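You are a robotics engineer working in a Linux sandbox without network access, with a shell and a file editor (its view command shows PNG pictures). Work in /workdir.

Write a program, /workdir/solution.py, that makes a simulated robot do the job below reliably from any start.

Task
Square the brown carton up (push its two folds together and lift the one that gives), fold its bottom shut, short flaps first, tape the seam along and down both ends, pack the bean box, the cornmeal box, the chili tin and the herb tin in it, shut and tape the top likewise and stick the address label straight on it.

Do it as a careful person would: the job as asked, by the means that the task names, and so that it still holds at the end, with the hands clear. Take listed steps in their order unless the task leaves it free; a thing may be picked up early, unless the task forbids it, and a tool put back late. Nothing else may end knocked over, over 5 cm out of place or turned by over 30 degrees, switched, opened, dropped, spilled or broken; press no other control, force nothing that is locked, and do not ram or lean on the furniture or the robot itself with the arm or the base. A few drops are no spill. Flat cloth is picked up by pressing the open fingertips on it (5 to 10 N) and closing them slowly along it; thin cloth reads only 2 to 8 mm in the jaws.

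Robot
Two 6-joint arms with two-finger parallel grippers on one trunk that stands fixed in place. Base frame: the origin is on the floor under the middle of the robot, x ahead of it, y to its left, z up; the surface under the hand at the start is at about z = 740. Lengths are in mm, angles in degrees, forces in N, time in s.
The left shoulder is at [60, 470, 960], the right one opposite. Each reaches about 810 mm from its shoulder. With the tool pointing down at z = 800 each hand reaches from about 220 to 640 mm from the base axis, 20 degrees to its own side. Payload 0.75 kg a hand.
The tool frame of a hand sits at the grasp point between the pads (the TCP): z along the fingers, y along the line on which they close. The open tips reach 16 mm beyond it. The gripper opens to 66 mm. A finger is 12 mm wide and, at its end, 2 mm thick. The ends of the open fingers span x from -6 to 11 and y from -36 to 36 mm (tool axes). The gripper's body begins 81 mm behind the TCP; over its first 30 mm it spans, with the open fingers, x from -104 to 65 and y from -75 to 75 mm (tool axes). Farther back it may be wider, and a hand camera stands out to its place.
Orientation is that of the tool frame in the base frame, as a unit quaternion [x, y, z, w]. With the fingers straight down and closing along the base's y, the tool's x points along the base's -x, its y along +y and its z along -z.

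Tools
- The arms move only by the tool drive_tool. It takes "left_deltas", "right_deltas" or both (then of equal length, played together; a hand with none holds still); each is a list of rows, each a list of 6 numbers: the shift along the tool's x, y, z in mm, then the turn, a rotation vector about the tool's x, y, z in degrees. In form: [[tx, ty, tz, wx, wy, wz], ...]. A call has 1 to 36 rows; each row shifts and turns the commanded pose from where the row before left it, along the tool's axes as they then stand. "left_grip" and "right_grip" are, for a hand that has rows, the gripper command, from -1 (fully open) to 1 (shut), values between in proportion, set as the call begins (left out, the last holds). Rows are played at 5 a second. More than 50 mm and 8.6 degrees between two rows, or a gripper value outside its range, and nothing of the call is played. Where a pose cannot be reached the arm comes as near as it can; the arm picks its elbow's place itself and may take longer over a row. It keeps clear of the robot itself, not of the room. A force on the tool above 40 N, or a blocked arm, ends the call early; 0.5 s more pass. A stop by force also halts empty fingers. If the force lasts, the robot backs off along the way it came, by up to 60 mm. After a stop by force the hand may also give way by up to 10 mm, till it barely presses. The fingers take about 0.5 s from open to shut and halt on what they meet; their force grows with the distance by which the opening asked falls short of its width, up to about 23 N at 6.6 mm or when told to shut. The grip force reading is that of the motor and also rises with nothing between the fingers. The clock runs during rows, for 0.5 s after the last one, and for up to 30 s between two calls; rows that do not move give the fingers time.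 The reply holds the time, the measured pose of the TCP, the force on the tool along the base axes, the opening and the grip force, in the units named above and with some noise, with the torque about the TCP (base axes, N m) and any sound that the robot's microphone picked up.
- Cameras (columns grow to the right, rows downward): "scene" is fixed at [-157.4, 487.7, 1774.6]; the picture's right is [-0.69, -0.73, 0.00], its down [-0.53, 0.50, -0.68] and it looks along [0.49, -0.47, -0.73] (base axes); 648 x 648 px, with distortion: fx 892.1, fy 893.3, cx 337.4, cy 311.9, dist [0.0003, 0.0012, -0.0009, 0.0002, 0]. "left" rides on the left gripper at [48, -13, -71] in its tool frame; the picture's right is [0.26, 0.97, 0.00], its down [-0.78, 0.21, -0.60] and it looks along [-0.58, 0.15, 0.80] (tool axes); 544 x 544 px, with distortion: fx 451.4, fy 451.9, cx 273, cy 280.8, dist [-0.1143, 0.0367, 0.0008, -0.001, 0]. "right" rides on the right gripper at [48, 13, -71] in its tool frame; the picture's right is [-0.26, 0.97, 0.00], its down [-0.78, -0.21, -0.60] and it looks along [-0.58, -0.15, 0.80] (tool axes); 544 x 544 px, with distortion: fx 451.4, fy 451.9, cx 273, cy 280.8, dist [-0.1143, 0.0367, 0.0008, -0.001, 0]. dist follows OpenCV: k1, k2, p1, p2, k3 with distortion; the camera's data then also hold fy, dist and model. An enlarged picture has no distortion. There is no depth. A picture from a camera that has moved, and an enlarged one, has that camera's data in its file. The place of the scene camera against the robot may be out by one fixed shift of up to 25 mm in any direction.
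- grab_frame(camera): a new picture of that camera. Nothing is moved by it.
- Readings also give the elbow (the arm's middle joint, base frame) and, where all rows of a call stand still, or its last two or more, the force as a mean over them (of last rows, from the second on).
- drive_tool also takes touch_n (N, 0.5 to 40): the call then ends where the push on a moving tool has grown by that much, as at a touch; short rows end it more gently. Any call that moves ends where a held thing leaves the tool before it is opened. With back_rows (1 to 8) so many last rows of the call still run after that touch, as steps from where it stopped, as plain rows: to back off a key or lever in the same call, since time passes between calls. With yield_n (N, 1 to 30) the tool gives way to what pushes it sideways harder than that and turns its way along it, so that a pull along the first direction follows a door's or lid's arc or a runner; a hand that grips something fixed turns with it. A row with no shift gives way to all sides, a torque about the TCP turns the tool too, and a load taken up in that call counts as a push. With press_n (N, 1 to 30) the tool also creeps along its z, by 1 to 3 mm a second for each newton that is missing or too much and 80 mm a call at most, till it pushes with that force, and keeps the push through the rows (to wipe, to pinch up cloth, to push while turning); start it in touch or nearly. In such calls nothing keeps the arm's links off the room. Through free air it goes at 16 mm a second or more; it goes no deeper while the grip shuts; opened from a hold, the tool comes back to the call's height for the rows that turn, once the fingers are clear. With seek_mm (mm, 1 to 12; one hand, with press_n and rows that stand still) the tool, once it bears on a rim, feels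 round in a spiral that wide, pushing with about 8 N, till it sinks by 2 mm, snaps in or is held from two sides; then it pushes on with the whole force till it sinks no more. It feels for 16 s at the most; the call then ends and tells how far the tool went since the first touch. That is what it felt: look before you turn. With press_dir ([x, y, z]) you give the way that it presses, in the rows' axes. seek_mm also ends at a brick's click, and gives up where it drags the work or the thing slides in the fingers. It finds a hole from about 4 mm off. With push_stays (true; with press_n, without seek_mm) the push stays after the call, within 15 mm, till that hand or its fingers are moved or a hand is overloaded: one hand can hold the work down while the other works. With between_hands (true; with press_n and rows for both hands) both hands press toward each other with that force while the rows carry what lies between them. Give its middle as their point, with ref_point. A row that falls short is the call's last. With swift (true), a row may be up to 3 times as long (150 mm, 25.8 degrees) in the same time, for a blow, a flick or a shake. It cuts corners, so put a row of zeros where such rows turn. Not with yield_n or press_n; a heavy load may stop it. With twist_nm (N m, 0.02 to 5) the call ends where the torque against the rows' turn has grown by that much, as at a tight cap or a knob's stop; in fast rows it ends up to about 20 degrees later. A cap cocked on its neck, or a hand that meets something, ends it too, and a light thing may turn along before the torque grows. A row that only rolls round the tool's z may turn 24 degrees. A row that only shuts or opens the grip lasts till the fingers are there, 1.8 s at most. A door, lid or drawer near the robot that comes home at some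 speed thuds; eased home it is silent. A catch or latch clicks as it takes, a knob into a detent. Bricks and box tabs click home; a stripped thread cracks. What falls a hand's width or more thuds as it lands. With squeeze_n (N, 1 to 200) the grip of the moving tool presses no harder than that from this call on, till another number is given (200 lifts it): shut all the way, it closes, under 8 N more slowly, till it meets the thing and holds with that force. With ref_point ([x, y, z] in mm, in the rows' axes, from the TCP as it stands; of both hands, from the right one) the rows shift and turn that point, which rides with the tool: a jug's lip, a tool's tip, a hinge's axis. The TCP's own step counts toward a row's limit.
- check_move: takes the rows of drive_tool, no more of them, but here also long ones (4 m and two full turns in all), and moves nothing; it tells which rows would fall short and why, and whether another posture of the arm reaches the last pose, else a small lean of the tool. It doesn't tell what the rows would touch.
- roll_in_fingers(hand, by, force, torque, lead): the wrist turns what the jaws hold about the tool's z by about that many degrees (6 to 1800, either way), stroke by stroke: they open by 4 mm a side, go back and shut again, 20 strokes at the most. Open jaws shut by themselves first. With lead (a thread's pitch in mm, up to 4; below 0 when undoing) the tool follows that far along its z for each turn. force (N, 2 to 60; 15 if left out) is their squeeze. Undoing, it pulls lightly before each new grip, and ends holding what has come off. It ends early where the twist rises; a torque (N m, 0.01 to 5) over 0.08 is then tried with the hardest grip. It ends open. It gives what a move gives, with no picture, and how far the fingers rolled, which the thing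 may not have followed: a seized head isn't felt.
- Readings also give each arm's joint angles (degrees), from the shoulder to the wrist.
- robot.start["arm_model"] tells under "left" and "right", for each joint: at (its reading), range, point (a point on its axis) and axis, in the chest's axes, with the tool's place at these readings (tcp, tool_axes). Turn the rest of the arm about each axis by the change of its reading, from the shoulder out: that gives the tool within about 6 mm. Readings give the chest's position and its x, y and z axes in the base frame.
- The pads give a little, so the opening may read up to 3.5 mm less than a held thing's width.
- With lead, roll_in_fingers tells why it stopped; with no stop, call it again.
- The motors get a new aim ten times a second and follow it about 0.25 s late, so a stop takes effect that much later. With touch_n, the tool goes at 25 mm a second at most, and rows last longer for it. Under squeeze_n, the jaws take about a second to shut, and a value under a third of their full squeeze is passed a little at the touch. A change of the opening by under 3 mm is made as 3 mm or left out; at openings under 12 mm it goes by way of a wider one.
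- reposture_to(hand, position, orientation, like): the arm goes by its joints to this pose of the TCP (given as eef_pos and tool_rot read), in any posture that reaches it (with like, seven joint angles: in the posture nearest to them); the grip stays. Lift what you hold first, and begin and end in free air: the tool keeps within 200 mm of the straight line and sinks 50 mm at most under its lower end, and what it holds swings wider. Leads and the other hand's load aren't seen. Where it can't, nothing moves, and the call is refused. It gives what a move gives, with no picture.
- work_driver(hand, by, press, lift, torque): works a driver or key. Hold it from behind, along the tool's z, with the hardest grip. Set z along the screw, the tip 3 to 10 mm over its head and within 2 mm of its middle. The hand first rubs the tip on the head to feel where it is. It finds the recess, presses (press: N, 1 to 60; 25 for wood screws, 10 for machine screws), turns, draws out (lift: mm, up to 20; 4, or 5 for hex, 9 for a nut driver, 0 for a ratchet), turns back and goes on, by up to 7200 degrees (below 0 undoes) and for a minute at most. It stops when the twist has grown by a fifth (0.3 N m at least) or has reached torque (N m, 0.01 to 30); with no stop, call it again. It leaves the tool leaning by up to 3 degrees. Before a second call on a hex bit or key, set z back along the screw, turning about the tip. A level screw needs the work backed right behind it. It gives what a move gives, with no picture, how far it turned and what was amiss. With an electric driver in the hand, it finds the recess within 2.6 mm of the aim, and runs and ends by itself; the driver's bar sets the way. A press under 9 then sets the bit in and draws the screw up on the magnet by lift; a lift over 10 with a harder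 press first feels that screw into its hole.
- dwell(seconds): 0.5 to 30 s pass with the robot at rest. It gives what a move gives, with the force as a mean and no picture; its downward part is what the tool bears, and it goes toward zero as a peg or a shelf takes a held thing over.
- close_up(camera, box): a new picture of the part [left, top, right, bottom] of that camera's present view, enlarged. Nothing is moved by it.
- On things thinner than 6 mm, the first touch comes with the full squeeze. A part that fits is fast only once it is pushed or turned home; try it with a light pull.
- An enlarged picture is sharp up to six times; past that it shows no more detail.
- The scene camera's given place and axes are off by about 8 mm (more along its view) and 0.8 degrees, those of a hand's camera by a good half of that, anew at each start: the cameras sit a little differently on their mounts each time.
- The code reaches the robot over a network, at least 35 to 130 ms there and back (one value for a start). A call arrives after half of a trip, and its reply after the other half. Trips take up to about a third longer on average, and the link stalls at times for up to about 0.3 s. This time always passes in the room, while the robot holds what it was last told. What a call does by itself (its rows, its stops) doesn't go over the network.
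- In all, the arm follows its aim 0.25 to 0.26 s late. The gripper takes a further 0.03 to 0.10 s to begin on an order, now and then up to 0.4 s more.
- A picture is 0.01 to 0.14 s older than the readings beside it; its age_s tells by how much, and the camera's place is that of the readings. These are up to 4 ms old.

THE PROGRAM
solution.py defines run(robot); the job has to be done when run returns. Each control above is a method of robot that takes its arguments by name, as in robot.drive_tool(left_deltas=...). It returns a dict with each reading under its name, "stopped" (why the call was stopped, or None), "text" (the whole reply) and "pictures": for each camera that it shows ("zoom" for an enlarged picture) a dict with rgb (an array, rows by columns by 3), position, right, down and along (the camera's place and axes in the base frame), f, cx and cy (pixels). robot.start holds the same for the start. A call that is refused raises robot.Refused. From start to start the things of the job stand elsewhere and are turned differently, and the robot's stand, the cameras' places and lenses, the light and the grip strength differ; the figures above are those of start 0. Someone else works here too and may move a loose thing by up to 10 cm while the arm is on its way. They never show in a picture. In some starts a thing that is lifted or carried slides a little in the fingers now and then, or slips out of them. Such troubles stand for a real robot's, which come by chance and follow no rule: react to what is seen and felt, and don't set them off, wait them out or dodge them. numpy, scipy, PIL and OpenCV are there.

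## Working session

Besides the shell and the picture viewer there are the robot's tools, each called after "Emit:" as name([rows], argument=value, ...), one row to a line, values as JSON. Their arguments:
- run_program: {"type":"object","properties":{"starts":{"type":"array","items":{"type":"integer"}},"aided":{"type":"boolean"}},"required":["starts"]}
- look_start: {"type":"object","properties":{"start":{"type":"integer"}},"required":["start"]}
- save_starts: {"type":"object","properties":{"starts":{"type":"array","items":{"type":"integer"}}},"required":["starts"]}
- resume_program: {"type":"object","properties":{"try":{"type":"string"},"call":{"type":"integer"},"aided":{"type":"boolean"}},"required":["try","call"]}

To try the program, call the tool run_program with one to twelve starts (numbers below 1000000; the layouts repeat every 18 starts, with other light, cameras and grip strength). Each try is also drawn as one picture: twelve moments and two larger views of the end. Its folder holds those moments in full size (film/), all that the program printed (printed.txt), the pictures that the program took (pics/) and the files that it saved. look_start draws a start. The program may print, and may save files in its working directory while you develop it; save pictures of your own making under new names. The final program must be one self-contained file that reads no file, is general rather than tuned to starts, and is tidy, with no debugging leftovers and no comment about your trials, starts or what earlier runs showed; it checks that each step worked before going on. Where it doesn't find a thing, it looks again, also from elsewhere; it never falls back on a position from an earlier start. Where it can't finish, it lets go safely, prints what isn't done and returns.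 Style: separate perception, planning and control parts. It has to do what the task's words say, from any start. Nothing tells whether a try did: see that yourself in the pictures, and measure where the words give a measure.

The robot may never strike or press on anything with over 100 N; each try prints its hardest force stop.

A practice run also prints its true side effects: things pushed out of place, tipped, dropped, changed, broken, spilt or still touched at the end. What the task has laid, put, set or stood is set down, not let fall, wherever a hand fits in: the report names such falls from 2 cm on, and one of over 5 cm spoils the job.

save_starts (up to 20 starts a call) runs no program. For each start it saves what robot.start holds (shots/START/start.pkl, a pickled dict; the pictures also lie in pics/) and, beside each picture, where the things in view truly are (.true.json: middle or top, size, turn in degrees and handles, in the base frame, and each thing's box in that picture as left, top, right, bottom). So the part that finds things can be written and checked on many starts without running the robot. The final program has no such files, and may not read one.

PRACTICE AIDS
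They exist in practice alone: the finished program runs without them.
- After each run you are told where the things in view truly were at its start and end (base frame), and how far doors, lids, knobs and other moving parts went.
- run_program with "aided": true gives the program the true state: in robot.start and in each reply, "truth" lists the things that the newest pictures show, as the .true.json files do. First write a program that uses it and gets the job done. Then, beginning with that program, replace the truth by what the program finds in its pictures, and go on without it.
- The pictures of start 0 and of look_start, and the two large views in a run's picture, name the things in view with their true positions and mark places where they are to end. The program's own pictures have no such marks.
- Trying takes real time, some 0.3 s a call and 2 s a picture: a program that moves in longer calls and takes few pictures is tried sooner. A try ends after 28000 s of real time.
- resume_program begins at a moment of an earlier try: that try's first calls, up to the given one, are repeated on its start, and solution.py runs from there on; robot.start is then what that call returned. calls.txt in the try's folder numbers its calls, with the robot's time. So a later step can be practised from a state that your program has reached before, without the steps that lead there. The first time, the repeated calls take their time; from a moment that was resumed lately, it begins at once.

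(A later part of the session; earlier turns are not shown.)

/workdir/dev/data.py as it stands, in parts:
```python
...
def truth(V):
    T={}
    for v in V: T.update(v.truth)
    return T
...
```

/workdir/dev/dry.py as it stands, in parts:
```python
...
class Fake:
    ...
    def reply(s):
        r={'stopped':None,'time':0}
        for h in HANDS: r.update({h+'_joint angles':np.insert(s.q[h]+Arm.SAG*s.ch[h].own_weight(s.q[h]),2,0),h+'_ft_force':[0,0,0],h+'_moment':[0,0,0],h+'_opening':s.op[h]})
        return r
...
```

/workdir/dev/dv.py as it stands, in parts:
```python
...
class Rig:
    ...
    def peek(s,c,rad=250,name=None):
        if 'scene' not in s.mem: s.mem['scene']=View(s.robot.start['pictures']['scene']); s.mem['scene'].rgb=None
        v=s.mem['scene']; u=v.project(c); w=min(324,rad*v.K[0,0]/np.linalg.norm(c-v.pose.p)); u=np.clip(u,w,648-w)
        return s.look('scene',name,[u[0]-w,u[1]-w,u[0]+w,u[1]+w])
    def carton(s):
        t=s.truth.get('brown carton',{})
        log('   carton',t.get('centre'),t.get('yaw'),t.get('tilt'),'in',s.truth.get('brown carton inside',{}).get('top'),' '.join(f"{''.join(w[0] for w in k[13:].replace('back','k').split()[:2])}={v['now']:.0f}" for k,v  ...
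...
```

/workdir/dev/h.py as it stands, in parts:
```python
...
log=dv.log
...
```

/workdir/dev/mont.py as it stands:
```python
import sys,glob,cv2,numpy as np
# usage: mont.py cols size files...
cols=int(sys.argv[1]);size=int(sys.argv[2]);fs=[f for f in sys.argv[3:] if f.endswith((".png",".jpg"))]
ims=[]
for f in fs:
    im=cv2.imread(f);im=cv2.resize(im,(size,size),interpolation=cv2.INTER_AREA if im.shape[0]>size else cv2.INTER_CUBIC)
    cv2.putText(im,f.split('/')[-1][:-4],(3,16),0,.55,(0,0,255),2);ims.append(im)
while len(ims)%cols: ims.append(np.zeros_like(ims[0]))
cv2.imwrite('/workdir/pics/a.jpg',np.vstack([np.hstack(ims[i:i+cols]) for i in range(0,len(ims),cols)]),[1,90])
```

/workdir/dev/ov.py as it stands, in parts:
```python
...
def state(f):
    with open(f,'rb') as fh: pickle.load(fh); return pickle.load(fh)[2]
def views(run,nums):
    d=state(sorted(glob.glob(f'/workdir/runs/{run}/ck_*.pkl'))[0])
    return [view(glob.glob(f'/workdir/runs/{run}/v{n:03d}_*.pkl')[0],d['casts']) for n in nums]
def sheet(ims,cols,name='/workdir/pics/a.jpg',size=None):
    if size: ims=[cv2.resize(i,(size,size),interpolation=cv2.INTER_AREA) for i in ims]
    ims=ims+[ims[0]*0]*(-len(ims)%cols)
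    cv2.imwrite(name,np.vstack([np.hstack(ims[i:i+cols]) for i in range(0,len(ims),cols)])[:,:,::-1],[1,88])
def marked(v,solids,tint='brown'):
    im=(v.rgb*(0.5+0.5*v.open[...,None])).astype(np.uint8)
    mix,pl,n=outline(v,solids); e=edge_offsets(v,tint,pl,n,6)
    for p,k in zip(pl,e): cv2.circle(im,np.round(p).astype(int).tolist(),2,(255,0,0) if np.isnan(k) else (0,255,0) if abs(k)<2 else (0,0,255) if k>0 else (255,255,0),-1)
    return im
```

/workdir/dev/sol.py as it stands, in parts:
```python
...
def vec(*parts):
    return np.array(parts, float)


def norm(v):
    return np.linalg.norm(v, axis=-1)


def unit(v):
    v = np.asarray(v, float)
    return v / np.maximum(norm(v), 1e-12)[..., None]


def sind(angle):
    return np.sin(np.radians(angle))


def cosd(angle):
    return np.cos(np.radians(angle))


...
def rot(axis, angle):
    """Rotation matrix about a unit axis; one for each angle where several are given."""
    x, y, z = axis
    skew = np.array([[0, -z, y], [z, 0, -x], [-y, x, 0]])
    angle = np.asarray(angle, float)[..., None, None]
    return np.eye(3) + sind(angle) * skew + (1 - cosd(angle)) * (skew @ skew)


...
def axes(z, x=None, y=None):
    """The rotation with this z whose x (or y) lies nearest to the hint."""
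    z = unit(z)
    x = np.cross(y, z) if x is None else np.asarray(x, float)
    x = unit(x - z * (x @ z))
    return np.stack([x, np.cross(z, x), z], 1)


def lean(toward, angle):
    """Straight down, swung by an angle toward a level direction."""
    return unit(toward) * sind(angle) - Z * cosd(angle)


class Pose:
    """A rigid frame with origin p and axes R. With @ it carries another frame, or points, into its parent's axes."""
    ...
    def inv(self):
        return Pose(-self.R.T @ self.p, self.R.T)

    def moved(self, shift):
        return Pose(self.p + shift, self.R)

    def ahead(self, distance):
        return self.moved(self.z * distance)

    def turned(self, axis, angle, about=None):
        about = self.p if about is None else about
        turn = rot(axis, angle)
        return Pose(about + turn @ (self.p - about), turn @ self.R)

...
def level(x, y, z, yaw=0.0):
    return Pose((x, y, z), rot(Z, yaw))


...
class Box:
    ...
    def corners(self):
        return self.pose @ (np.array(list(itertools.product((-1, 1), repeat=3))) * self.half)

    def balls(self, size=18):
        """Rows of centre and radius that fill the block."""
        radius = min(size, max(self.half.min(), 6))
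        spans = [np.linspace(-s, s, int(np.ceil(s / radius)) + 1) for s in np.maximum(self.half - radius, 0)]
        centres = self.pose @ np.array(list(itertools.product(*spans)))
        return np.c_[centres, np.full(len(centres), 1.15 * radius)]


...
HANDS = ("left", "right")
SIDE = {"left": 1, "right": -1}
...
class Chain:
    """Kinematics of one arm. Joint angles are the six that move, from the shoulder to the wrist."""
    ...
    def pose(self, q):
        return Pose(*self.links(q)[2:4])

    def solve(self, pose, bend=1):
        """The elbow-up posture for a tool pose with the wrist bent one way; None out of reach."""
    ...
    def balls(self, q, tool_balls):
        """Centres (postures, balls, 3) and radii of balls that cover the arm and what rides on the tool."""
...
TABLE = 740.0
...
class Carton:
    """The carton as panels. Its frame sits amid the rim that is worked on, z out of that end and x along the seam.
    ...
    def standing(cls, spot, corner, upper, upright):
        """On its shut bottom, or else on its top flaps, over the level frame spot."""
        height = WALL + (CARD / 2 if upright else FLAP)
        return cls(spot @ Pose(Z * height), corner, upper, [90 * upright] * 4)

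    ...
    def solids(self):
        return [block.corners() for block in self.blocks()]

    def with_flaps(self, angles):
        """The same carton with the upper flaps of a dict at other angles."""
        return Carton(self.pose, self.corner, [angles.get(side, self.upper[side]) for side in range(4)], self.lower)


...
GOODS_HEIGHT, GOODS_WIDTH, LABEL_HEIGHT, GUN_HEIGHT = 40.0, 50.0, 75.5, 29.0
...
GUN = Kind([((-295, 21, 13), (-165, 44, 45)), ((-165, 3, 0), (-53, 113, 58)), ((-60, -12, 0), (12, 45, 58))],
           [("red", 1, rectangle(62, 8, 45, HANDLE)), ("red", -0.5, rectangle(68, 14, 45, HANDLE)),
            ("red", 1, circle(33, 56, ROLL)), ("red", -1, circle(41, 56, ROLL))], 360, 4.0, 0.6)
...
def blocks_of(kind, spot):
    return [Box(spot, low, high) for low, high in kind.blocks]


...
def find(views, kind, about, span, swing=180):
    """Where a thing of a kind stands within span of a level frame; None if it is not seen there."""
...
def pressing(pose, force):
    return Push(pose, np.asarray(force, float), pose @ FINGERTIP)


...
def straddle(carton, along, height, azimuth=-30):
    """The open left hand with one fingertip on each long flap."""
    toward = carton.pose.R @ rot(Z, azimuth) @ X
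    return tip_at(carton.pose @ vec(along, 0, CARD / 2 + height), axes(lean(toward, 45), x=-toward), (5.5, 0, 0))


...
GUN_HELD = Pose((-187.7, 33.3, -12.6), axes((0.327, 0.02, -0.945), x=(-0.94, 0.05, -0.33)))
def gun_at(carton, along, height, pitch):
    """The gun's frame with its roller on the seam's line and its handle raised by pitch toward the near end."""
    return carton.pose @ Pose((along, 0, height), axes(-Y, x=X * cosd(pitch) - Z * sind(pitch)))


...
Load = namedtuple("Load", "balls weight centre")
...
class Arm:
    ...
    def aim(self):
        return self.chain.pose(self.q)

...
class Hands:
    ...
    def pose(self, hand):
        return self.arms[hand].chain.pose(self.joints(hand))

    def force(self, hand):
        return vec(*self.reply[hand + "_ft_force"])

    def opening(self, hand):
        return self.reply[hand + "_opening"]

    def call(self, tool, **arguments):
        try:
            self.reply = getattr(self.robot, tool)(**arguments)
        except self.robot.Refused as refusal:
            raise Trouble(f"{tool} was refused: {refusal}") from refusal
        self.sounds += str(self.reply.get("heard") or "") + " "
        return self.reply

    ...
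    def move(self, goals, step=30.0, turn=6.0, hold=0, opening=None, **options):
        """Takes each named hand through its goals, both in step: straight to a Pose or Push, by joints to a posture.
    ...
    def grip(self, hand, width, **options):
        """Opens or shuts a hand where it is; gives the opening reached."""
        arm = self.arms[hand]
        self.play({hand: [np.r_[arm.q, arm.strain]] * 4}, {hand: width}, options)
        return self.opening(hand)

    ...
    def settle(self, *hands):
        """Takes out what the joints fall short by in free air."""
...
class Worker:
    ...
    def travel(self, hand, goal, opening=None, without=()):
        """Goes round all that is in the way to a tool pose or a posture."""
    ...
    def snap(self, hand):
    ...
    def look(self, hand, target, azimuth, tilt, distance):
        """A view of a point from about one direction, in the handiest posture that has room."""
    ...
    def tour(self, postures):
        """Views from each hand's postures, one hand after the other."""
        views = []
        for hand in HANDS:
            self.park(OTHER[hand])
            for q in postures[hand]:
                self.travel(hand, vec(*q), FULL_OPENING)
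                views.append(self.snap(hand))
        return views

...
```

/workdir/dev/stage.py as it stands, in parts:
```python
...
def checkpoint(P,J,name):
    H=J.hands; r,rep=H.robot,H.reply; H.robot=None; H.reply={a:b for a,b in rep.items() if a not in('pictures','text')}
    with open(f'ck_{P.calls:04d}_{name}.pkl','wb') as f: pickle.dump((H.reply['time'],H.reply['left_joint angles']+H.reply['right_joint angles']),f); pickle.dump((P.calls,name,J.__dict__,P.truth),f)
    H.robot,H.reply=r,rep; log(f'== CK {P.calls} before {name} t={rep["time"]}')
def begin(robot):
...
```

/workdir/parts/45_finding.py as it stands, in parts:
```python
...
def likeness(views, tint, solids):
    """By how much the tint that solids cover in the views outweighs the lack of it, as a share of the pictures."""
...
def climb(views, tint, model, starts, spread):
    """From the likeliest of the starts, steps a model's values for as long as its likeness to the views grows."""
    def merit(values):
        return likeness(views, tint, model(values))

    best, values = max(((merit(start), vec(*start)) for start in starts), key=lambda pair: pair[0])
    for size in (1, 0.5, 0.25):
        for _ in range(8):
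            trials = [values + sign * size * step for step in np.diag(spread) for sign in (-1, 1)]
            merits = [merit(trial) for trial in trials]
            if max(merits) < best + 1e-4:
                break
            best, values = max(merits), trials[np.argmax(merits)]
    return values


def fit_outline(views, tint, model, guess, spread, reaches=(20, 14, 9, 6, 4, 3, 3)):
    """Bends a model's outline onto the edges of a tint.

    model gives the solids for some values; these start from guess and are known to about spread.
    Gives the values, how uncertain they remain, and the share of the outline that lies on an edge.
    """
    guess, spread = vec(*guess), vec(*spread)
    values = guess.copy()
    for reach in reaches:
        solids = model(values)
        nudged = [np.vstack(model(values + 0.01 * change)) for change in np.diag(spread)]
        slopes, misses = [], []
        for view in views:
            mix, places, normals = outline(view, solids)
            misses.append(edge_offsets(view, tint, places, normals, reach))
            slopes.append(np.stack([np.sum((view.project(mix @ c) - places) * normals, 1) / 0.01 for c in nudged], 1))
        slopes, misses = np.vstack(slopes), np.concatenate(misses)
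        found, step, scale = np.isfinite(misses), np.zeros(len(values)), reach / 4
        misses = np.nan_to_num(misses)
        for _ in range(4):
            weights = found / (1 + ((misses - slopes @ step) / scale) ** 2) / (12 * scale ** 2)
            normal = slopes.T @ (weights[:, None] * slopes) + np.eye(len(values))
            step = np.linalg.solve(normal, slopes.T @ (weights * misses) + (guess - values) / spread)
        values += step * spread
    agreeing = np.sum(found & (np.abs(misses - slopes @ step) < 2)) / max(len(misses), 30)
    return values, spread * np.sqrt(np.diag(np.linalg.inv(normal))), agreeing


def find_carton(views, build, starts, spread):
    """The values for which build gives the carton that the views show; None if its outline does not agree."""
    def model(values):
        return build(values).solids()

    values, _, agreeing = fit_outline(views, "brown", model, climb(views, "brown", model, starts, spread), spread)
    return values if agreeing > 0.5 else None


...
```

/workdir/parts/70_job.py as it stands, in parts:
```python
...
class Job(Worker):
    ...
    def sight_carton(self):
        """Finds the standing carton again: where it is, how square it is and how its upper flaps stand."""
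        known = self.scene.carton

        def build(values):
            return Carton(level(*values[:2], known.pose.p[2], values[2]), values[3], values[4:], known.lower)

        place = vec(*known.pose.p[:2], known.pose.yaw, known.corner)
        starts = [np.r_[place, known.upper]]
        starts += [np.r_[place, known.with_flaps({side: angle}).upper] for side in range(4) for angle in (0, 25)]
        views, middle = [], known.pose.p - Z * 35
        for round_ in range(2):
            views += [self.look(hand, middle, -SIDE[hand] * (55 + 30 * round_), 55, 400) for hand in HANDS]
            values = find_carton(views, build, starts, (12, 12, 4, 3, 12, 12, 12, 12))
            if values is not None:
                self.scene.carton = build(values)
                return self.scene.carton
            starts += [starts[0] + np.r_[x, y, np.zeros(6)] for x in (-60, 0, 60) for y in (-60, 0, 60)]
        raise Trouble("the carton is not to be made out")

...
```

```bash
cd /workdir && ./py - <<'EOF'
p='/workdir/parts/45_finding.py'; s=open(p).read()
s=s.replace('''    def merit(values):
        return likeness(views, tint, model(values))
''','''    def merit(values):
        return likeness(views, tint, model(values)) - 6e-4 * np.sum(np.abs(values - vec(*starts[0])) / spread)
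''').replace('''"""From the likeliest of the starts, steps a model's values for as long as its likeness to the views grows."""''','''"""Steps a model's values for as long as its likeness to the views grows; the first of the starts is expected."""''')
s=s.replace("reaches=(20, 14, 9, 6, 4, 3, 3)","reaches=(20, 14, 9, 6, 5, 5)").replace("np.abs(misses - slopes @ step) < 2)","np.abs(misses - slopes @ step) < 4)").replace("agreeing > 0.5","agreeing > 0.6")
open(p,'w').write(s)
p='/workdir/parts/70_job.py'; s=open(p).read()
s=s.replace('''        views, middle = [], known.pose.p - Z * 35
        for round_ in range(2):
            views += [self.look(hand, middle, -SIDE[hand] * (55 + 30 * round_), 55, 400) for hand in HANDS]
''','''        views = []
        for left, right in (((-60, 55, 400), (150, 12, 330)), ((-85, 45, 420), (50, 45, 420))):
            views += [self.look("left", known.pose.p - Z * 35, *left), self.look("right", known.pose.p, *right)]
''')
open(p,'w').write(s)
EOF
./build; cat > /tmp/k.py <<'EOF'
from ov import *
import time
for nums,g in [((12,13),(377,-108,-5.9,88,78,0,78,0)),((15,16),(371,-107,-5.7,88,87,46,87,46))]:
    V=views('076_start9',nums); t=time.time()
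    b=lambda v:Carton(level(v[0],v[1],916.5,v[2]),v[3],v[4:])
    st=[vec(*g)]+[np.r_[g[:4],b(vec(*g)).with_flaps({s:a}).upper] for s in range(4) for a in (0,25)]
    m=lambda v:b(v).solids(); sp=(12,12,4,3,12,12,12,12)
    print(fit_outline(V,'brown',m,climb(V,'brown',m,st,sp),sp),time.time()-t)
d=state('/workdir/runs/076_start9/ck_0217_end.pkl'); print(d['sites'].station.p,d['sites'].station.yaw,[(k,v.p,round(v.yaw)) for k,v in d['scene'].spots.items()],d['scene'].fixed[0].corners())
R=Chain('right')
for up in (0,1):
  K=Carton.standing(level(380,-115,TABLE,-6),90,(0,0,0,0),up)
  for flip in (0,180):
    H=GUN_HELD@Pose(R=rot(Z,flip))
    for pl in ((125,-55,110),(125,-55,95),(125,10,95),(110,14,75),(0,14,75),(-110,14,75),(0,14,50),(-110,14,50),(-110,14,25),(-124,0,23),(-124,-55,23)):
        T=gun_at(K,*pl)@H; print(up,flip,pl,R.solve(T,1),R.solve(T,-1)) if flip==0 else None
EOF
./py /tmp/k.py
```

```text
(array([ 371.2, -107.7,   -5.7,   89. ,   78.1,   -0.5,   78. ,   -1.8]), array([ 0.6,  0.8,  0.5,  0.6, 12. ,  1.1, 12. ,  1.4]), np.float64(0.7835497835497836)) 0.26413798332214355
(array([371.5, -96.4,  -5.5,  88.6,  87. ,  55.2,  87. ,  43.6]), array([ 0.5,  0.7,  0.5,  0.5, 12. ,  0.7, 12. ,  0.7]), np.float64(0.7727272727272727)) 0.22233366966247559
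[ 380. -115.  740.] -8.0 [('bean box', array([340., 180., 740.]), 0), ('cornmeal box', array([520., 200., 740.]), 60), ('chili tin', array([264.3,  56.1, 740. ]), 0), ('herb tin', array([610., 170., 740.]), 0), ('label', array([572.,  36., 740.]), -13), ('tape gun', array([ 550.4, -635.2,  740. ]), -3)] [[ 530.1 -542.8  652.7]
 [ 749.  -561.5 1034.3]
 [ 569.4  -81.4  652.7]
 [ 788.3 -100.  1034.3]
 [ 638.9 -552.1  589.8]
 [ 857.9 -570.8  971.4]
 [ 678.3  -90.7  589.8]
 [ 897.2 -109.3  971.4]]
0 0 (125, -55, 110) [ 16.   47.8  47.6  72.5  72.8 113.6] [  16.    47.8   47.6 -107.5  -72.8  -66.4]
0 0 (125, -55, 95) [18.7 32.5 71.  75.2 63.1 92. ] [  18.7   32.5   71.  -104.8  -63.1  -88. ]
0 0 (125, 10, 95) [ 18.7  30.4  61.9  70.1  66.4 103.7] [  18.7   30.4   61.9 -109.9  -66.4  -76.3]
0 0 (110, 14, 75) [24.7 11.3 90.2 75.9 51.5 76.2] [  24.7   11.3   90.2 -104.1  -51.5 -103.8]
0 0 (0, 14, 75) [ 34.7  -5.1 110.8  80.4  41.1  73.2] [  34.7   -5.1  110.8  -99.6  -41.1 -106.8]
0 0 (-110, 14, 75) [ 51.5 -18.8 124.4  80.6  25.2  78.4] [  51.5  -18.8  124.4  -99.4  -25.2 -101.6]
0 0 (0, 14, 50) [ 50.2 -15.3 129.2 114.3  21.8  20.1] [  50.2  -15.3  129.2  -65.7  -21.8 -159.9]
0 0 (-110, 14, 50) [  75.6  -23.4  136.2 -151.    10.2  -66.4] [ 75.6 -23.4 136.2  29.  -10.2 113.6]
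0 0 (-110, 14, 25) [  96.3  -12.6  144.9 -134.4   44.3  -95.6] [ 96.3 -12.6 144.9  45.6 -44.3  84.4]
0 0 (-124, 0, 23) [ 101.    -7.7  145.7 -132.9   51.3  -94.9] [101.   -7.7 145.7  47.1 -51.3  85.1]
0 0 (-124, -55, 23) [ 101.     4.5  148.4 -139.7   62.1  -82.6] [101.    4.5 148.4  40.3 -62.1  97.4]
1 0 (125, -55, 110) [ 16.   51.8  54.3  76.   69.9 102.7] [  16.    51.8   54.3 -104.   -69.9  -77.3]
1 0 (125, -55, 95) [18.7 37.5 76.9 80.9 60.8 79.8] [  18.7   37.5   76.9  -99.1  -60.8 -100.2]
1 0 (125, 10, 95) [18.7 32.9 71.9 75.8 62.8 90.5] [  18.7   32.9   71.9 -104.2  -62.8  -89.5]
1 0 (110, 14, 75) [24.7 15.6 98.8 86.5 49.5 59.7] [  24.7   15.6   98.8  -93.5  -49.5 -120.3]
1 0 (0, 14, 75) [ 34.7   0.5 119.6  97.1  40.8  51.2] [  34.7    0.5  119.6  -82.9  -40.8 -128.8]
1 0 (-110, 14, 75) [ 51.5 -12.5 134.1 113.4  27.2  42. ] [  51.5  -12.5  134.1  -66.6  -27.2 -138. ]
1 0 (0, 14, 50) [ 50.2  -6.5 137.2 140.6  32.3  -9.2] [ 50.2  -6.5 137.2 -39.4 -32.3 170.8]
1 0 (-110, 14, 50) [  75.6  -14.   144.9 -169.3   27.4  -47.3] [ 75.6 -14.  144.9  10.7 -27.4 132.7]
1 0 (-110, 14, 25) [  96.3    3.1  149.3 -144.7   59.8  -79. ] [ 96.3   3.1 149.3  35.3 -59.8 101. ]
1 0 (-124, 0, 23) [ 101.     9.2  148.7 -141.2   66.   -79. ] [101.    9.2 148.7  38.8 -66.  101. ]
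1 0 (-124, -55, 23) [ 101.    23.8  147.8 -144.    76.9  -70.3] [101.   23.8 147.8  36.  -76.9 109.7]
```

```bash
cd /workdir && ls runs/044_start11 runs/043_start11 | head -40; cat runs/043_start11/exp_used.txt; ./py dev/mont.py 3 540 $(ls runs/044_start11/v*.jpg | tail -3)
```

```text
runs/043_start11:
calls.txt
exp_used.txt
film
film.png
hist.pkl
loads.pkl
log.txt
pics
printed.txt
solution.py
v01_scene.pkl
v01_scene.png
v02_left.pkl
v02_left.png
v03_scene.pkl
v03_scene.png
v04_scene.pkl
v04_scene.png
v05_scene.pkl
v05_scene.png
v06_right.pkl
v06_right.png

runs/044_start11:
calls.txt
exp_used.txt
film
film.png
hist.pkl
loads.pkl
log.txt
pics
printed.txt
solution.py
v01_scene.pkl
v01_scene.png
from steps import *
def run(robot):
    g=Rig(robot,('042_start11',143)); c=vec(390,-110,880)
    def ang(r=300):
        g.peek(c,r); g.carton()
    ang(); C=frame(g); log(C.p,C.yaw)
    g.swing(left=straddle(C,-65,90),grip={'left':-1}); g.look('left')
    g.go(left=straddle(C,-65,45),step=10,hold=1); ang(180)
    g.go(left=straddle(C,-65,15),step=8,hold=1); ang(180)
    g.go(left=straddle(C,-65,-8),step=8,hold=2); ang(180); C=frame(g); g.mem['C']=C
    T=Pose((351.4,-518.7,760),axes((.14,.01,-.99),x=(-.99,-.05,-.14)))
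    g.swing(right=T.moved(Z*170),grip={'right':-1}); g.look('right')
    g.go(right=T,step=20,hold=1); g.grip('right',1,6); g.go(right=T.moved(Z*200),hold=1)
    H=Pose((-187.7,33.3,-12.6),axes((.327,.02,-.945),x=(-.94,.05,-.33))); g.mem['H']=H
    d=-C.R[:,0]
    g.swing(right=gunpose(C@vec(135,-150,60),d,95)@H)
    g.go(right=gunpose(C@vec(140,0,20),d,95)@H,hold=2); ang(); gun_truth(g); g.look('right'); g.look('left')
    log(g.pose('right')@H.inv()@vec(-141.5,50.5,0),g.pose('right')@H.inv()@vec(-230,32.6,0))ls: cannot access 'runs/044_start11/v*.jpg': No such file or directory
Traceback (most recent call last):
  File "/workdir/dev/mont.py", line 9, in <module>
    cv2.imwrite('/workdir/pics/a.jpg',np.vstack([np.hstack(ims[i:i+cols]) for i in range(0,len(ims),cols)]),[1,90])
                                      ~~~~~~~~~^^^^^^^^^^^^^^^^^^^^^^^^^^^^^^^^^^^^^^^^^^^^^^^^^^^^^^^^^^^^
ValueError: need at least one array to concatenate
```

View /workdir/pics/a.jpg

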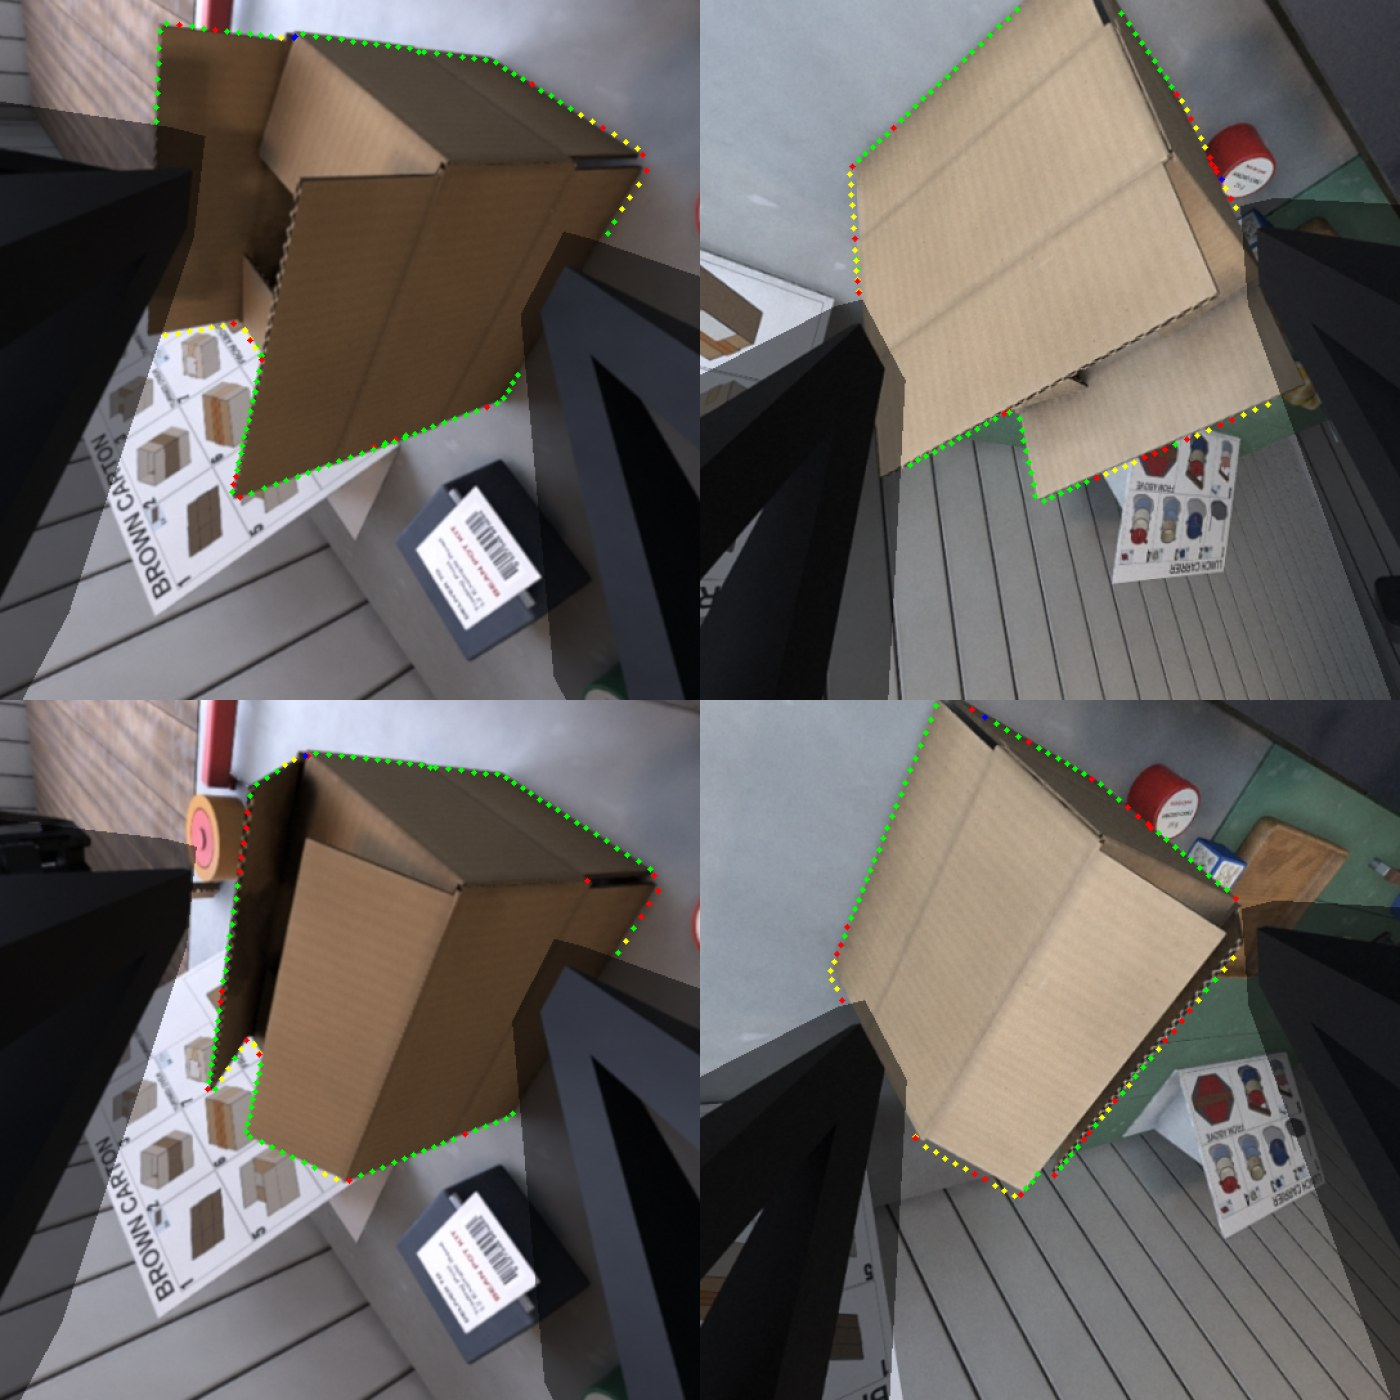

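```bash
cd /workdir && ./py dev/mont.py 3 480 $(ls runs/044_start11/v*.png | tail -3)
```

```text
(no output)
```

View /workdir/pics/a.jpg

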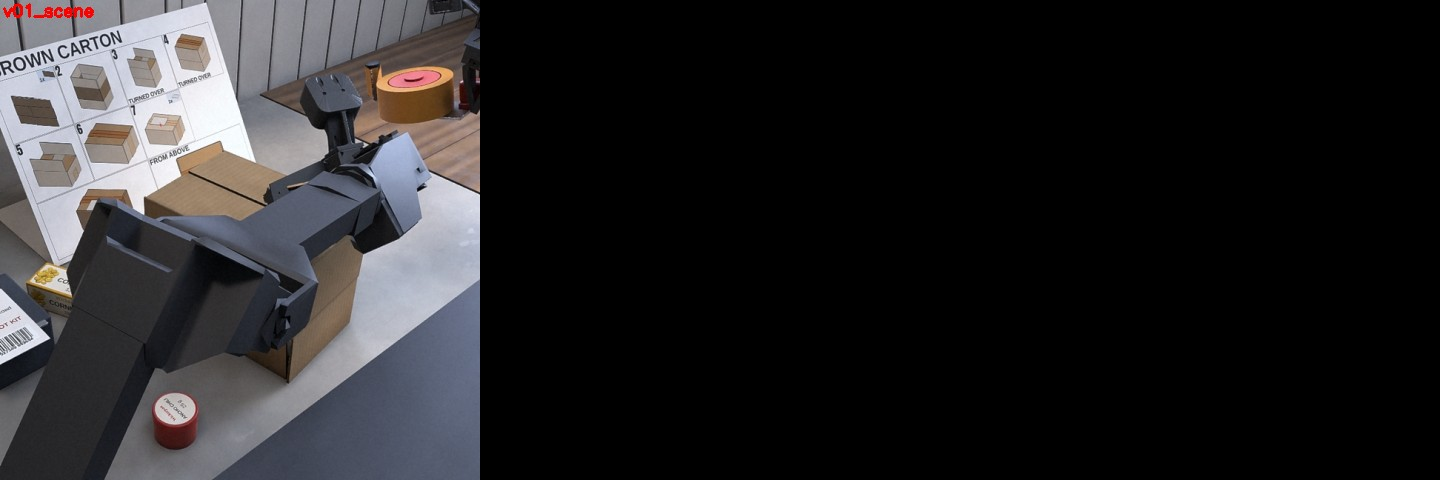

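```bash
cd /workdir
cat > dev/exp.py <<'EOF'
from stage import *
def gt(P,J):
    t=P.truth['red tape gun']; T=J.hands.pose('right').inv()
    log('   gun in tool: centre',T@vec(*t['centre']),'handle',T@vec(*t['handles'][0]),t['yaw'],t['tilt'],'op',J.hands.opening('right'),'gf',J.hands.reply['right_grip_force'])
def run(robot):
    P,J,n=begin(robot); H=J.hands; K=J.scene.carton; P.quiet=True
    H.move({'right':H.arms['right'].aim.moved(Z*10)})
    J.travel('left',straddle(K,-55,90),66)
    H.move({'left':straddle(K,-55,0)},step=10); H.move({'left':pressing(straddle(K,-55,0),-22*Z)},step=5)
    spot=J.scene.spots['tape gun']
    v=J.look('right',spot@vec(-160,40,40),spot.yaw,20,340)
    spot=find([v],GUN,spot,15,12); log(spot.p,spot.yaw,P.truth['red tape gun'])
    G=spot.moved(Z*GUN_HEIGHT); grasp=Pose((-184,32.6,-9),axes(lean(X,24),x=-X)); T=G@grasp
    J.travel('right',T.ahead(-90),50); H.settle('right'); J.snap('right')
    P.quiet=False
    H.move({'right':T},step=15); H.grip('right',0,squeeze_n=200); J.snap('right'); gt(P,J)
    H.arms['right'].load=Load(np.vstack([b.balls() for b in blocks_of(GUN,T.inv()@spot)]),4.4,T.inv()@(G@vec(-120,45,0)))
    H.move({'right':T.moved(Z*120)},step=15,hold=3); J.snap('right'); gt(P,J)
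    J.scene.spots.pop('tape gun')
    J.travel('right',gun_at(K,150,0,98)@grasp); J.snap('right'); gt(P,J); P.peek(K.pose.p+Z*40,260); gt(P,J); P.carton()
    H.call('dwell',seconds=0.5); checkpoint(P,J,'gun')
EOF
```

```text
(no output)
```

Emit:
resume_program(try="076_start9", call=217, aided=true)

```text
start 9: the program ran to its end; ended at 490 s after 19 calls; force stops 0; side effects: parcel front bottom is still touched; parcel gun is still touched; picture: runs/077_start9/film.png
truly, at the start (base frame, mm): brown carton middle [389.0, -235.0, 742.0], turned -118.0 degrees; bean box middle [282.0, -37.0, 760.0], turned -14.0 degrees; brown carton inside top [350.0, -214.0, 818.0], turned -118.0 degrees; cornmeal box middle [427.0, -15.0, 760.0], turned 56.0 degrees; chili tin middle [262.0, 57.0, 760.0], turned 108.0 degrees; herb tin middle [442.0, 104.0, 760.0], turned -178.0 degrees; address label middle [570.0, 36.0, 815.0], turned -102.0 degrees; brown carton left bottom flap middle [331.0, -164.0, 748.0], turned to 0.0 degrees (shut 90.0, open 0.0); brown carton front bottom flap middle [311.0, -193.0, 742.0], turned to 0.0 degrees (shut 90.0, open 0.0); brown carton left wall middle [406.0, -204.0, 748.0], turned to 2.0 degrees (shut 90.0, open 0.0); brown carton back bottom flap middle [240.0, -325.0, 751.0], turned to 0.0 degrees (shut 90.0, open 0.0); brown carton back wall middle [318.0, -367.0, 751.0], turned to 178.0 degrees (shut 90.0, open 0.0); brown carton right bottom flap middle [227.0, -358.0, 744.0], turned to -0.0 degrees (shut 90.0, open 0.0); brown carton left top flap middle [481.0, -244.0, 748.0], turned to 0.0 degrees (shut 90.0, open 0.0); brown carton front top flap middle [468.0, -277.0, 742.0], turned to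 0.0 degrees (shut 90.0, open 0.0); brown carton right wall middle [302.0, -398.0, 744.0], turned to 2.0 degrees (shut 90.0, open 0.0)
truly, at the end (base frame, mm): brown carton middle [373.0, -30.0, 866.0], turned 178.0 degrees; bean box middle [338.0, 183.0, 760.0], turned 0.0 degrees; cornmeal box middle [515.0, 203.0, 760.0], turned 60.0 degrees; chili tin middle [262.0, 57.0, 760.0], turned 108.0 degrees; address label middle [570.0, 36.0, 815.0], turned -102.0 degrees; brown carton right bottom flap middle [293.0, -106.0, 913.0], turned to 90.0 degrees (shut 90.0, open 0.0); brown carton front bottom flap middle [372.0, -68.0, 917.0], turned to 90.3 degrees (shut 90.0, open 0.0); red tape gun middle [591.0, -112.0, 1060.0], turned 109.0 degrees; brown carton back bottom flap middle [362.0, -158.0, 945.0], turned to 42.5 degrees (shut 90.0, open 0.0); brown carton right wall middle [255.0, -103.0, 866.0], turned to 87.4 degrees (shut 90.0, open 0.0); brown carton back wall middle [361.0, -184.0, 866.0], turned to 92.6 degrees (shut 90.0, open 0.0); brown carton left bottom flap middle [441.0, -108.0, 913.0], turned to 90.0 degrees (shut 90.0, open 0.0); brown carton right top flap middle [255.0, -103.0, 781.0], turned to 0.0 degrees (shut 90.0, open 0.0); brown carton left wall middle [479.0, -111.0, 866.0], turned to 87.4 degrees (shut 90.0, open 0.0); brown carton back top flap middle [361.0, -183.0, 778.0], turned to 1.0 degrees (shut 90.0, open 0.0); brown carton left top flap middle [479.0, -111.0, 781.0], turned to 0.0 degrees (shut 90.0, open 0.0)
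truly, parts that move: brown carton left bottom flap turns from 90 (shut) to 0 (open) degrees: 0 at the start, 0 to 135.4 on the way, 90 at the end; brown carton front bottom flap turns from 90 (shut) to 0 (open) degrees: 0 at the start, 0 to 90.3 on the way, 90.3 at the end; brown carton left wall turns from 90 (shut) to 0 (open) degrees: 2 at the start, 2 to 135 on the way, 87.4 at the end; brown carton back bottom flap turns from 90 (shut) to 0 (open) degrees: 0 at the start, -1.3 to 74.2 on the way, 42.5 at the end; brown carton back wall turns from 90 (shut) to 0 (open) degrees: 178 at the start, 45 to 178 on the way, 92.6 at the end; brown carton right bottom flap turns from 90 (shut) to 0 (open) degrees: -0 at the start, -3.5 to 139.4 on the way, 90 at the end; brown carton left top flap turns from 90 (shut) to 0 (open) degrees: 0 at the start, 0 to 0 on the way, 0 at the end; brown carton front top flap turns from 90 (shut) to 0 (open) degrees: 0 at the start, -0.9 to 7.5 on the way, 4.6 at the end
```

```bash
cd /workdir && N=40 W=240 ./last 3 480
```

```text
/workdir/runs/077_start9
resumed (np.float64(0.0), '/workdir/runs/076_start9/ck_0217_end.pkl')
[ 546.4 -639.2  740. ] -3.307224335872187 {'name': 'red tape gun', 'centre': [408.0, -583.0, 769.0], 'size': [307.0, 125.0, 58.0], 'yaw': -4.0, 'tilt': 0, 'foot_top_z': [740.0, 798.0], 'handles': [[314.0, -594.0, 769.0]]}
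#228 r [ 366 -599  762] e [ 1.6 -3.2  2.1] F [-3  1  2] op 50.0 q [ -28   18  141   99    9 -122] 
#229 r [ 367 -599  762] e [ 2.3 -3.   1.9] F [-4  0  2] op 21.8 q [ -28   18  141   99    9 -122] 
   gun in tool: centre [-39.6  15.7   9.9] handle [ 45.2  -3.5 -28.1] -2.0 0 op 21.8 gf 33.6
#231 r [ 366 -596  880] e [1.8 0.3 0.1] F [ 0  0 -8] op 21.8 q [-28  -5 137  22  27 -43] 
   gun in tool: centre [-41.3  14.1  17.7] handle [ 35.7  -3.6 -35.7] -3.0 11 op 21.8 gf 33.1
#233 r [ 581 -116 1104] e [ 1.5 -8.1  9.8] F [-10  -3  -7] op 21.8 q [ 18  40  42  63  73 112] 
   gun in tool: centre [-37.   14.9  21.5] handle [ 35.7  -1.4 -36.5] 109.0 105 op 21.8 gf 33.5
   gun in tool: centre [-37.   14.9  21.5] handle [ 35.7  -1.4 -36.5] 109.0 105 op 21.8 gf 33.5
   carton [373.0, -30.0, 866.0] 178.0 90 in [370.0, -107.0, 911.0] kb=42 kt=1 kw=93 fb=90 ft=5 lb=90 lt=0 lw=87 rb=90 rt=0 rw=87
== CK 236 before gun t=490.3
```

View /workdir/pics/a.jpg

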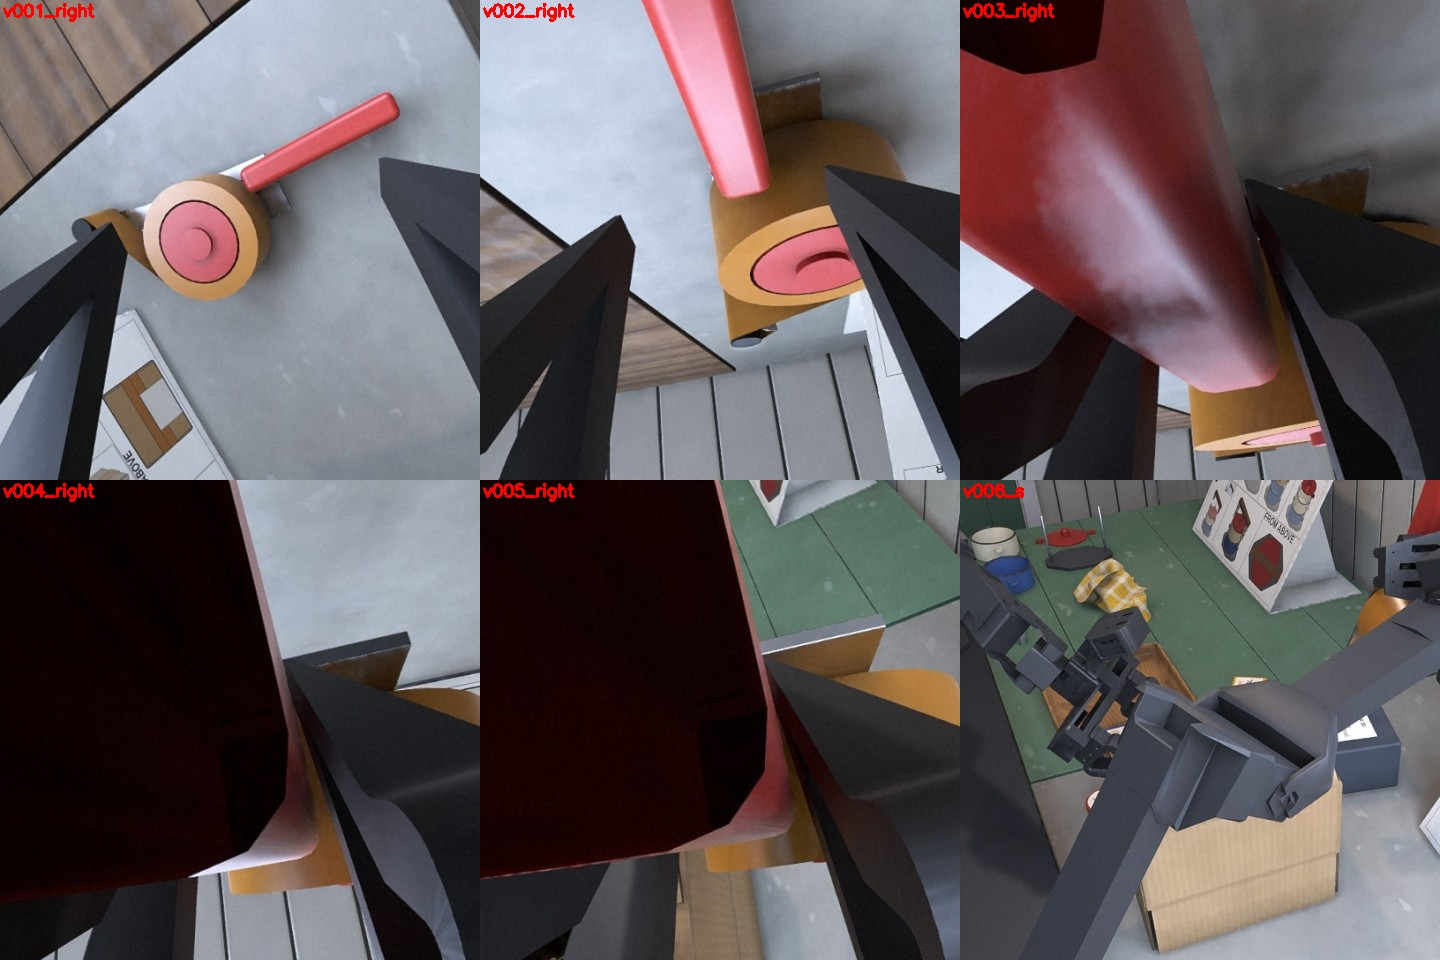

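```bash
cd /workdir && cat > dev/tp.py <<'EOF'
from stage import *
def held(slant,x=-184,z=-7): return Pose((x,32.6,z),axes(lean(X,slant),x=-X))
def gun_true(P,K):
    t=P.truth['red tape gun']; c=vec(*t['centre']); d=vec(*t['handles'][0])-c
    return c,d
def glog(P,J,tag=''):
    H=J.hands; t=P.truth['red tape gun']; T=H.pose('right'); c=T.inv()@vec(*t['centre']); h=T.inv()@vec(*t['handles'][0]); d=c-h
    slant=np.degrees(np.arctan2(d[2],-d[0])); rock=np.degrees(np.arcsin(d[1]/norm(d)))-11
    gx=unit(rot(unit(vec(d[0],0,d[2])*1),0)@vec(d[0],0,d[2])); gx,gy=gx*cosd(rock)+Y*sind(rock),Y*cosd(rock)-gx*sind(rock)
    roller=T@(h+gx*234.6-gy*32.6); K=J.scene.carton
    log(f'  {tag} slant {slant:.0f} rock {rock:.0f} roller',K.pose.inv()@roller,'Mz %.2f'%(vec(*H.reply['right_moment'])@T.z),'F',H.force('right').round(),'op',H.opening('right'),'heard',H.sounds.split(),'carton',P.truth['brown carton inside']['top'][:2]); H.sounds=''
def wound(K,place,Hd,wind,force):
    G=gun_at(K,*place); T=G@Hd
    return Push(T.turned(G.z,wind),K.pose.R@vec(*force),G.p)
EOF
cat > dev/exp.py <<'EOF'
from tp import *
def run(robot):
    P,J,n=begin(robot); H=J.hands; P.quiet=True
    K=J.scene.carton=Carton(level(370,-107,916.5,-3),88,(90,90,90,42)); Hd=held(38.6,-184,-6.3)
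    def see(tag): P.peek(K.pose.p+Z*80+X*100,240); glog(P,J,tag)
    H.move({'right':[gun_at(K,150,0,92)@Hd,gun_at(K,140,-56,95)@Hd]},step=10); H.settle('right'); see('free'); J.snap('left')
    for w in (0,6,10,14,18,22,28):
        H.move({'right':wound(K,(125.5,-56,95),Hd,-w,(-min(w/2,7),0,0))},step=4,turn=1,hold=2); see(f'w{w}')
    J.snap('left')
EOF
./py - <<'EOF'
from tp import *
K=Carton(level(370,-107,916.5,-3),88,(90,90,90,42)); Hd=held(38.6,-184,-6.3)
for pl in ((150,0,92),(140,-56,95)): print(Chain('right').solve(gun_at(K,*pl)@Hd))
print(K.pose.inv()@(wound(K,(125.5,-56,95),Hd,-10,(0,0,0)).pose@Hd.inv()).p)
EOF
```

```text
[ 22.3  42.6  31.2  46.2  82.7 120.1]
[ 22.   40.7  46.   49.   75.8 112.4]
[ 94.9   0.  -44.8]
```

Emit:
resume_program(try="077_start9", call=236, aided=true)

```text
start 9: the program ran to its end; ended at 508 s after 17 calls; force stops 0; side effects: parcel front bottom is still touched; parcel gun is still touched; parcel back bottom is still touched; picture: runs/078_start9/film.png
truly, at the start (base frame, mm): brown carton middle [389.0, -235.0, 742.0], turned -118.0 degrees; bean box middle [282.0, -37.0, 760.0], turned -14.0 degrees; brown carton inside top [350.0, -214.0, 818.0], turned -118.0 degrees; cornmeal box middle [427.0, -15.0, 760.0], turned 56.0 degrees; chili tin middle [262.0, 57.0, 760.0], turned 108.0 degrees; herb tin middle [442.0, 104.0, 760.0], turned -178.0 degrees; address label middle [570.0, 36.0, 815.0], turned -102.0 degrees; brown carton left bottom flap middle [331.0, -164.0, 748.0], turned to 0.0 degrees (shut 90.0, open 0.0); brown carton front bottom flap middle [311.0, -193.0, 742.0], turned to 0.0 degrees (shut 90.0, open 0.0); brown carton left wall middle [406.0, -204.0, 748.0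], turned to 2.0 degrees (shut 90.0, open 0.0); brown carton back bottom flap middle [240.0, -325.0, 751.0], turned to 0.0 degrees (shut 90.0, open 0.0); brown carton back wall middle [318.0, -367.0, 751.0], turned to 178.0 degrees (shut 90.0, open 0.0); brown carton right bottom flap middle [227.0, -358.0, 744.0], turned to -0.0 degrees (shut 90.0, open 0.0); brown carton left top flap middle [481.0, -244.0, 748.0], turned to 0.0 degrees (shut 90.0, open 0.0); brown carton front top flap middle [468.0, -277.0, 742.0], turned to 0.0 degrees (shut 90.0, open 0.0); brown carton right wall middle [302.0, -398.0, 744.0], turned to 2.0 degrees (shut 90.0, open 0.0)
truly, at the end (base frame, mm): brown carton middle [370.0, -33.0, 866.0], turned 175.0 degrees; bean box middle [338.0, 183.0, 760.0], turned 0.0 degrees; brown carton inside top [364.0, -109.0, 911.0], turned 175.0 degrees; cornmeal box middle [515.0, 203.0, 760.0], turned 60.0 degrees; chili tin middle [262.0, 57.0, 760.0], turned 108.0 degrees; herb tin middle [609.0, 172.0, 760.0], turned -178.0 degrees; address label middle [570.0, 36.0, 815.0], turned -102.0 degrees; brown carton right bottom flap middle [287.0, -104.0, 913.0], turned to 90.0 degrees (shut 90.0, open 0.0); brown carton front bottom flap middle [367.0, -70.0, 917.0], turned to 90.3 degrees (shut 90.0, open 0.0); red tape gun middle [556.0, -128.0, 1001.0], turned -140.0 degrees; brown carton back bottom flap middle [353.0, -160.0, 946.0], turned to 41.5 degrees (shut 90.0, open 0.0); brown carton right wall middle [249.0, -99.0, 866.0], turned to 87.4 degrees (shut 90.0, open 0.0); brown carton back wall middle [350.0, -185.0, 866.0], turned to 92.6 degrees (shut 90.0, open 0.0); brown carton left bottom flap middle [434.0, -113.0, 913.0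], turned to 90.0 degrees (shut 90.0, open 0.0); brown carton left wall middle [472.0, -119.0, 866.0], turned to 87.4 degrees (shut 90.0, open 0.0); brown carton back top flap middle [350.0, -185.0, 778.0], turned to -0.0 degrees (shut 90.0, open 0.0)
truly, parts that move: brown carton left bottom flap turns from 90 (shut) to 0 (open) degrees: 0 at the start, 0 to 90 on the way, 90 at the end; brown carton front bottom flap turns from 90 (shut) to 0 (open) degrees: 0 at the start, 0 to 90.3 on the way, 90.3 at the end; brown carton left wall turns from 90 (shut) to 0 (open) degrees: 2 at the start, 2 to 87.4 on the way, 87.4 at the end; brown carton back bottom flap turns from 90 (shut) to 0 (open) degrees: 0 at the start, 0 to 42.6 on the way, 41.5 at the end; brown carton back wall turns from 90 (shut) to 0 (open) degrees: 178 at the start, 92.6 to 178 on the way, 92.6 at the end; brown carton right bottom flap turns from 90 (shut) to 0 (open) degrees: -0 at the start, -0 to 90 on the way, 90 at the end; brown carton left top flap turns from 90 (shut) to 0 (open) degrees: 0 at the start, 0 to 0 on the way, 0 at the end; brown carton front top flap turns from 90 (shut) to 0 (open) degrees: 0 at the start, 0 to 4.6 on the way, 4.6 at the end
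```

```bash
cd /workdir && N=40 W=240 ./last 3 480 v001*.jpg v002*.jpg v005*.jpg v007*.jpg v009*.jpg v010*.jpg
```

```text
/workdir/runs/078_start9
resumed (np.float64(0.5999999999999872), '/workdir/runs/077_start9/ck_0236_gun.pkl')
  free slant 35 rock -1 roller [134.6 -16.  -58. ] Mz 0.02 F [10.  4. -3.] op 21.8 heard [] carton [370.0, -107.0]
  w0 slant 35 rock -1 roller [121.4 -16.4 -56. ] Mz 0.05 F [10.  4. -3.] op 21.8 heard [] carton [370.0, -107.0]
  w6 slant 36 rock 3 roller [120.4 -15.9 -46.2] Mz -0.72 F [-3. -2. -7.] op 22.3 heard [] carton [370.0, -107.0]
  w10 slant 36 rock 8 roller [121.8 -13.2 -48.7] Mz -0.90 F [-3. -3. -6.] op 23.2 heard [] carton [370.0, -107.0]
  w14 slant 33 rock 12 roller [121.4 -17.  -48.8] Mz -1.25 F [-1. -4. -7.] op 24.8 heard [] carton [370.0, -107.0]
  w18 slant 32 rock 15 roller [119.2 -23.1 -47.6] Mz -1.32 F [-2. -4. -6.] op 25.9 heard [] carton [368.0, -107.0]
  w22 slant 32 rock 15 roller [113.6 -27.8 -46.1] Mz -1.56 F [ 1. -4. -6.] op 26.0 heard [] carton [364.0, -109.0]
Traceback (most recent call last):
  File "solution.py", line 6, in run
    try: exp.run(robot)
         ~~~~~~~^^^^^^^
  File "/workdir/dev/exp.py", line 8, in run
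    H.move({'right':wound(K,(125.5,-56,95),Hd,-w,(-min(w/2,7),0,0))},step=4,turn=1,hold=2); see(f'w{w}')
    ~~~~~~^^^^^^^^^^^^^^^^^^^^^^^^^^^^^^^^^^^^^^^^^^^^^^^^^^^^^^^^^^^^^^^^^^^^^^^^^^^^^^^^
  File "/workdir/dev/sol.py", line 1199, in move
    legs[hand] = first, arm.waypoint(goal, first), not isinstance(goal, np.ndarray)
                        ~~~~~~~~~~~~^^^^^^^^^^^^^
  File "/workdir/dev/sol.py", line 1104, in waypoint
    raise Trouble(f"a pose is out of the {self.hand} arm's reach")
sol.Trouble: a pose is out of the right arm's reach
```

View /workdir/pics/a.jpg

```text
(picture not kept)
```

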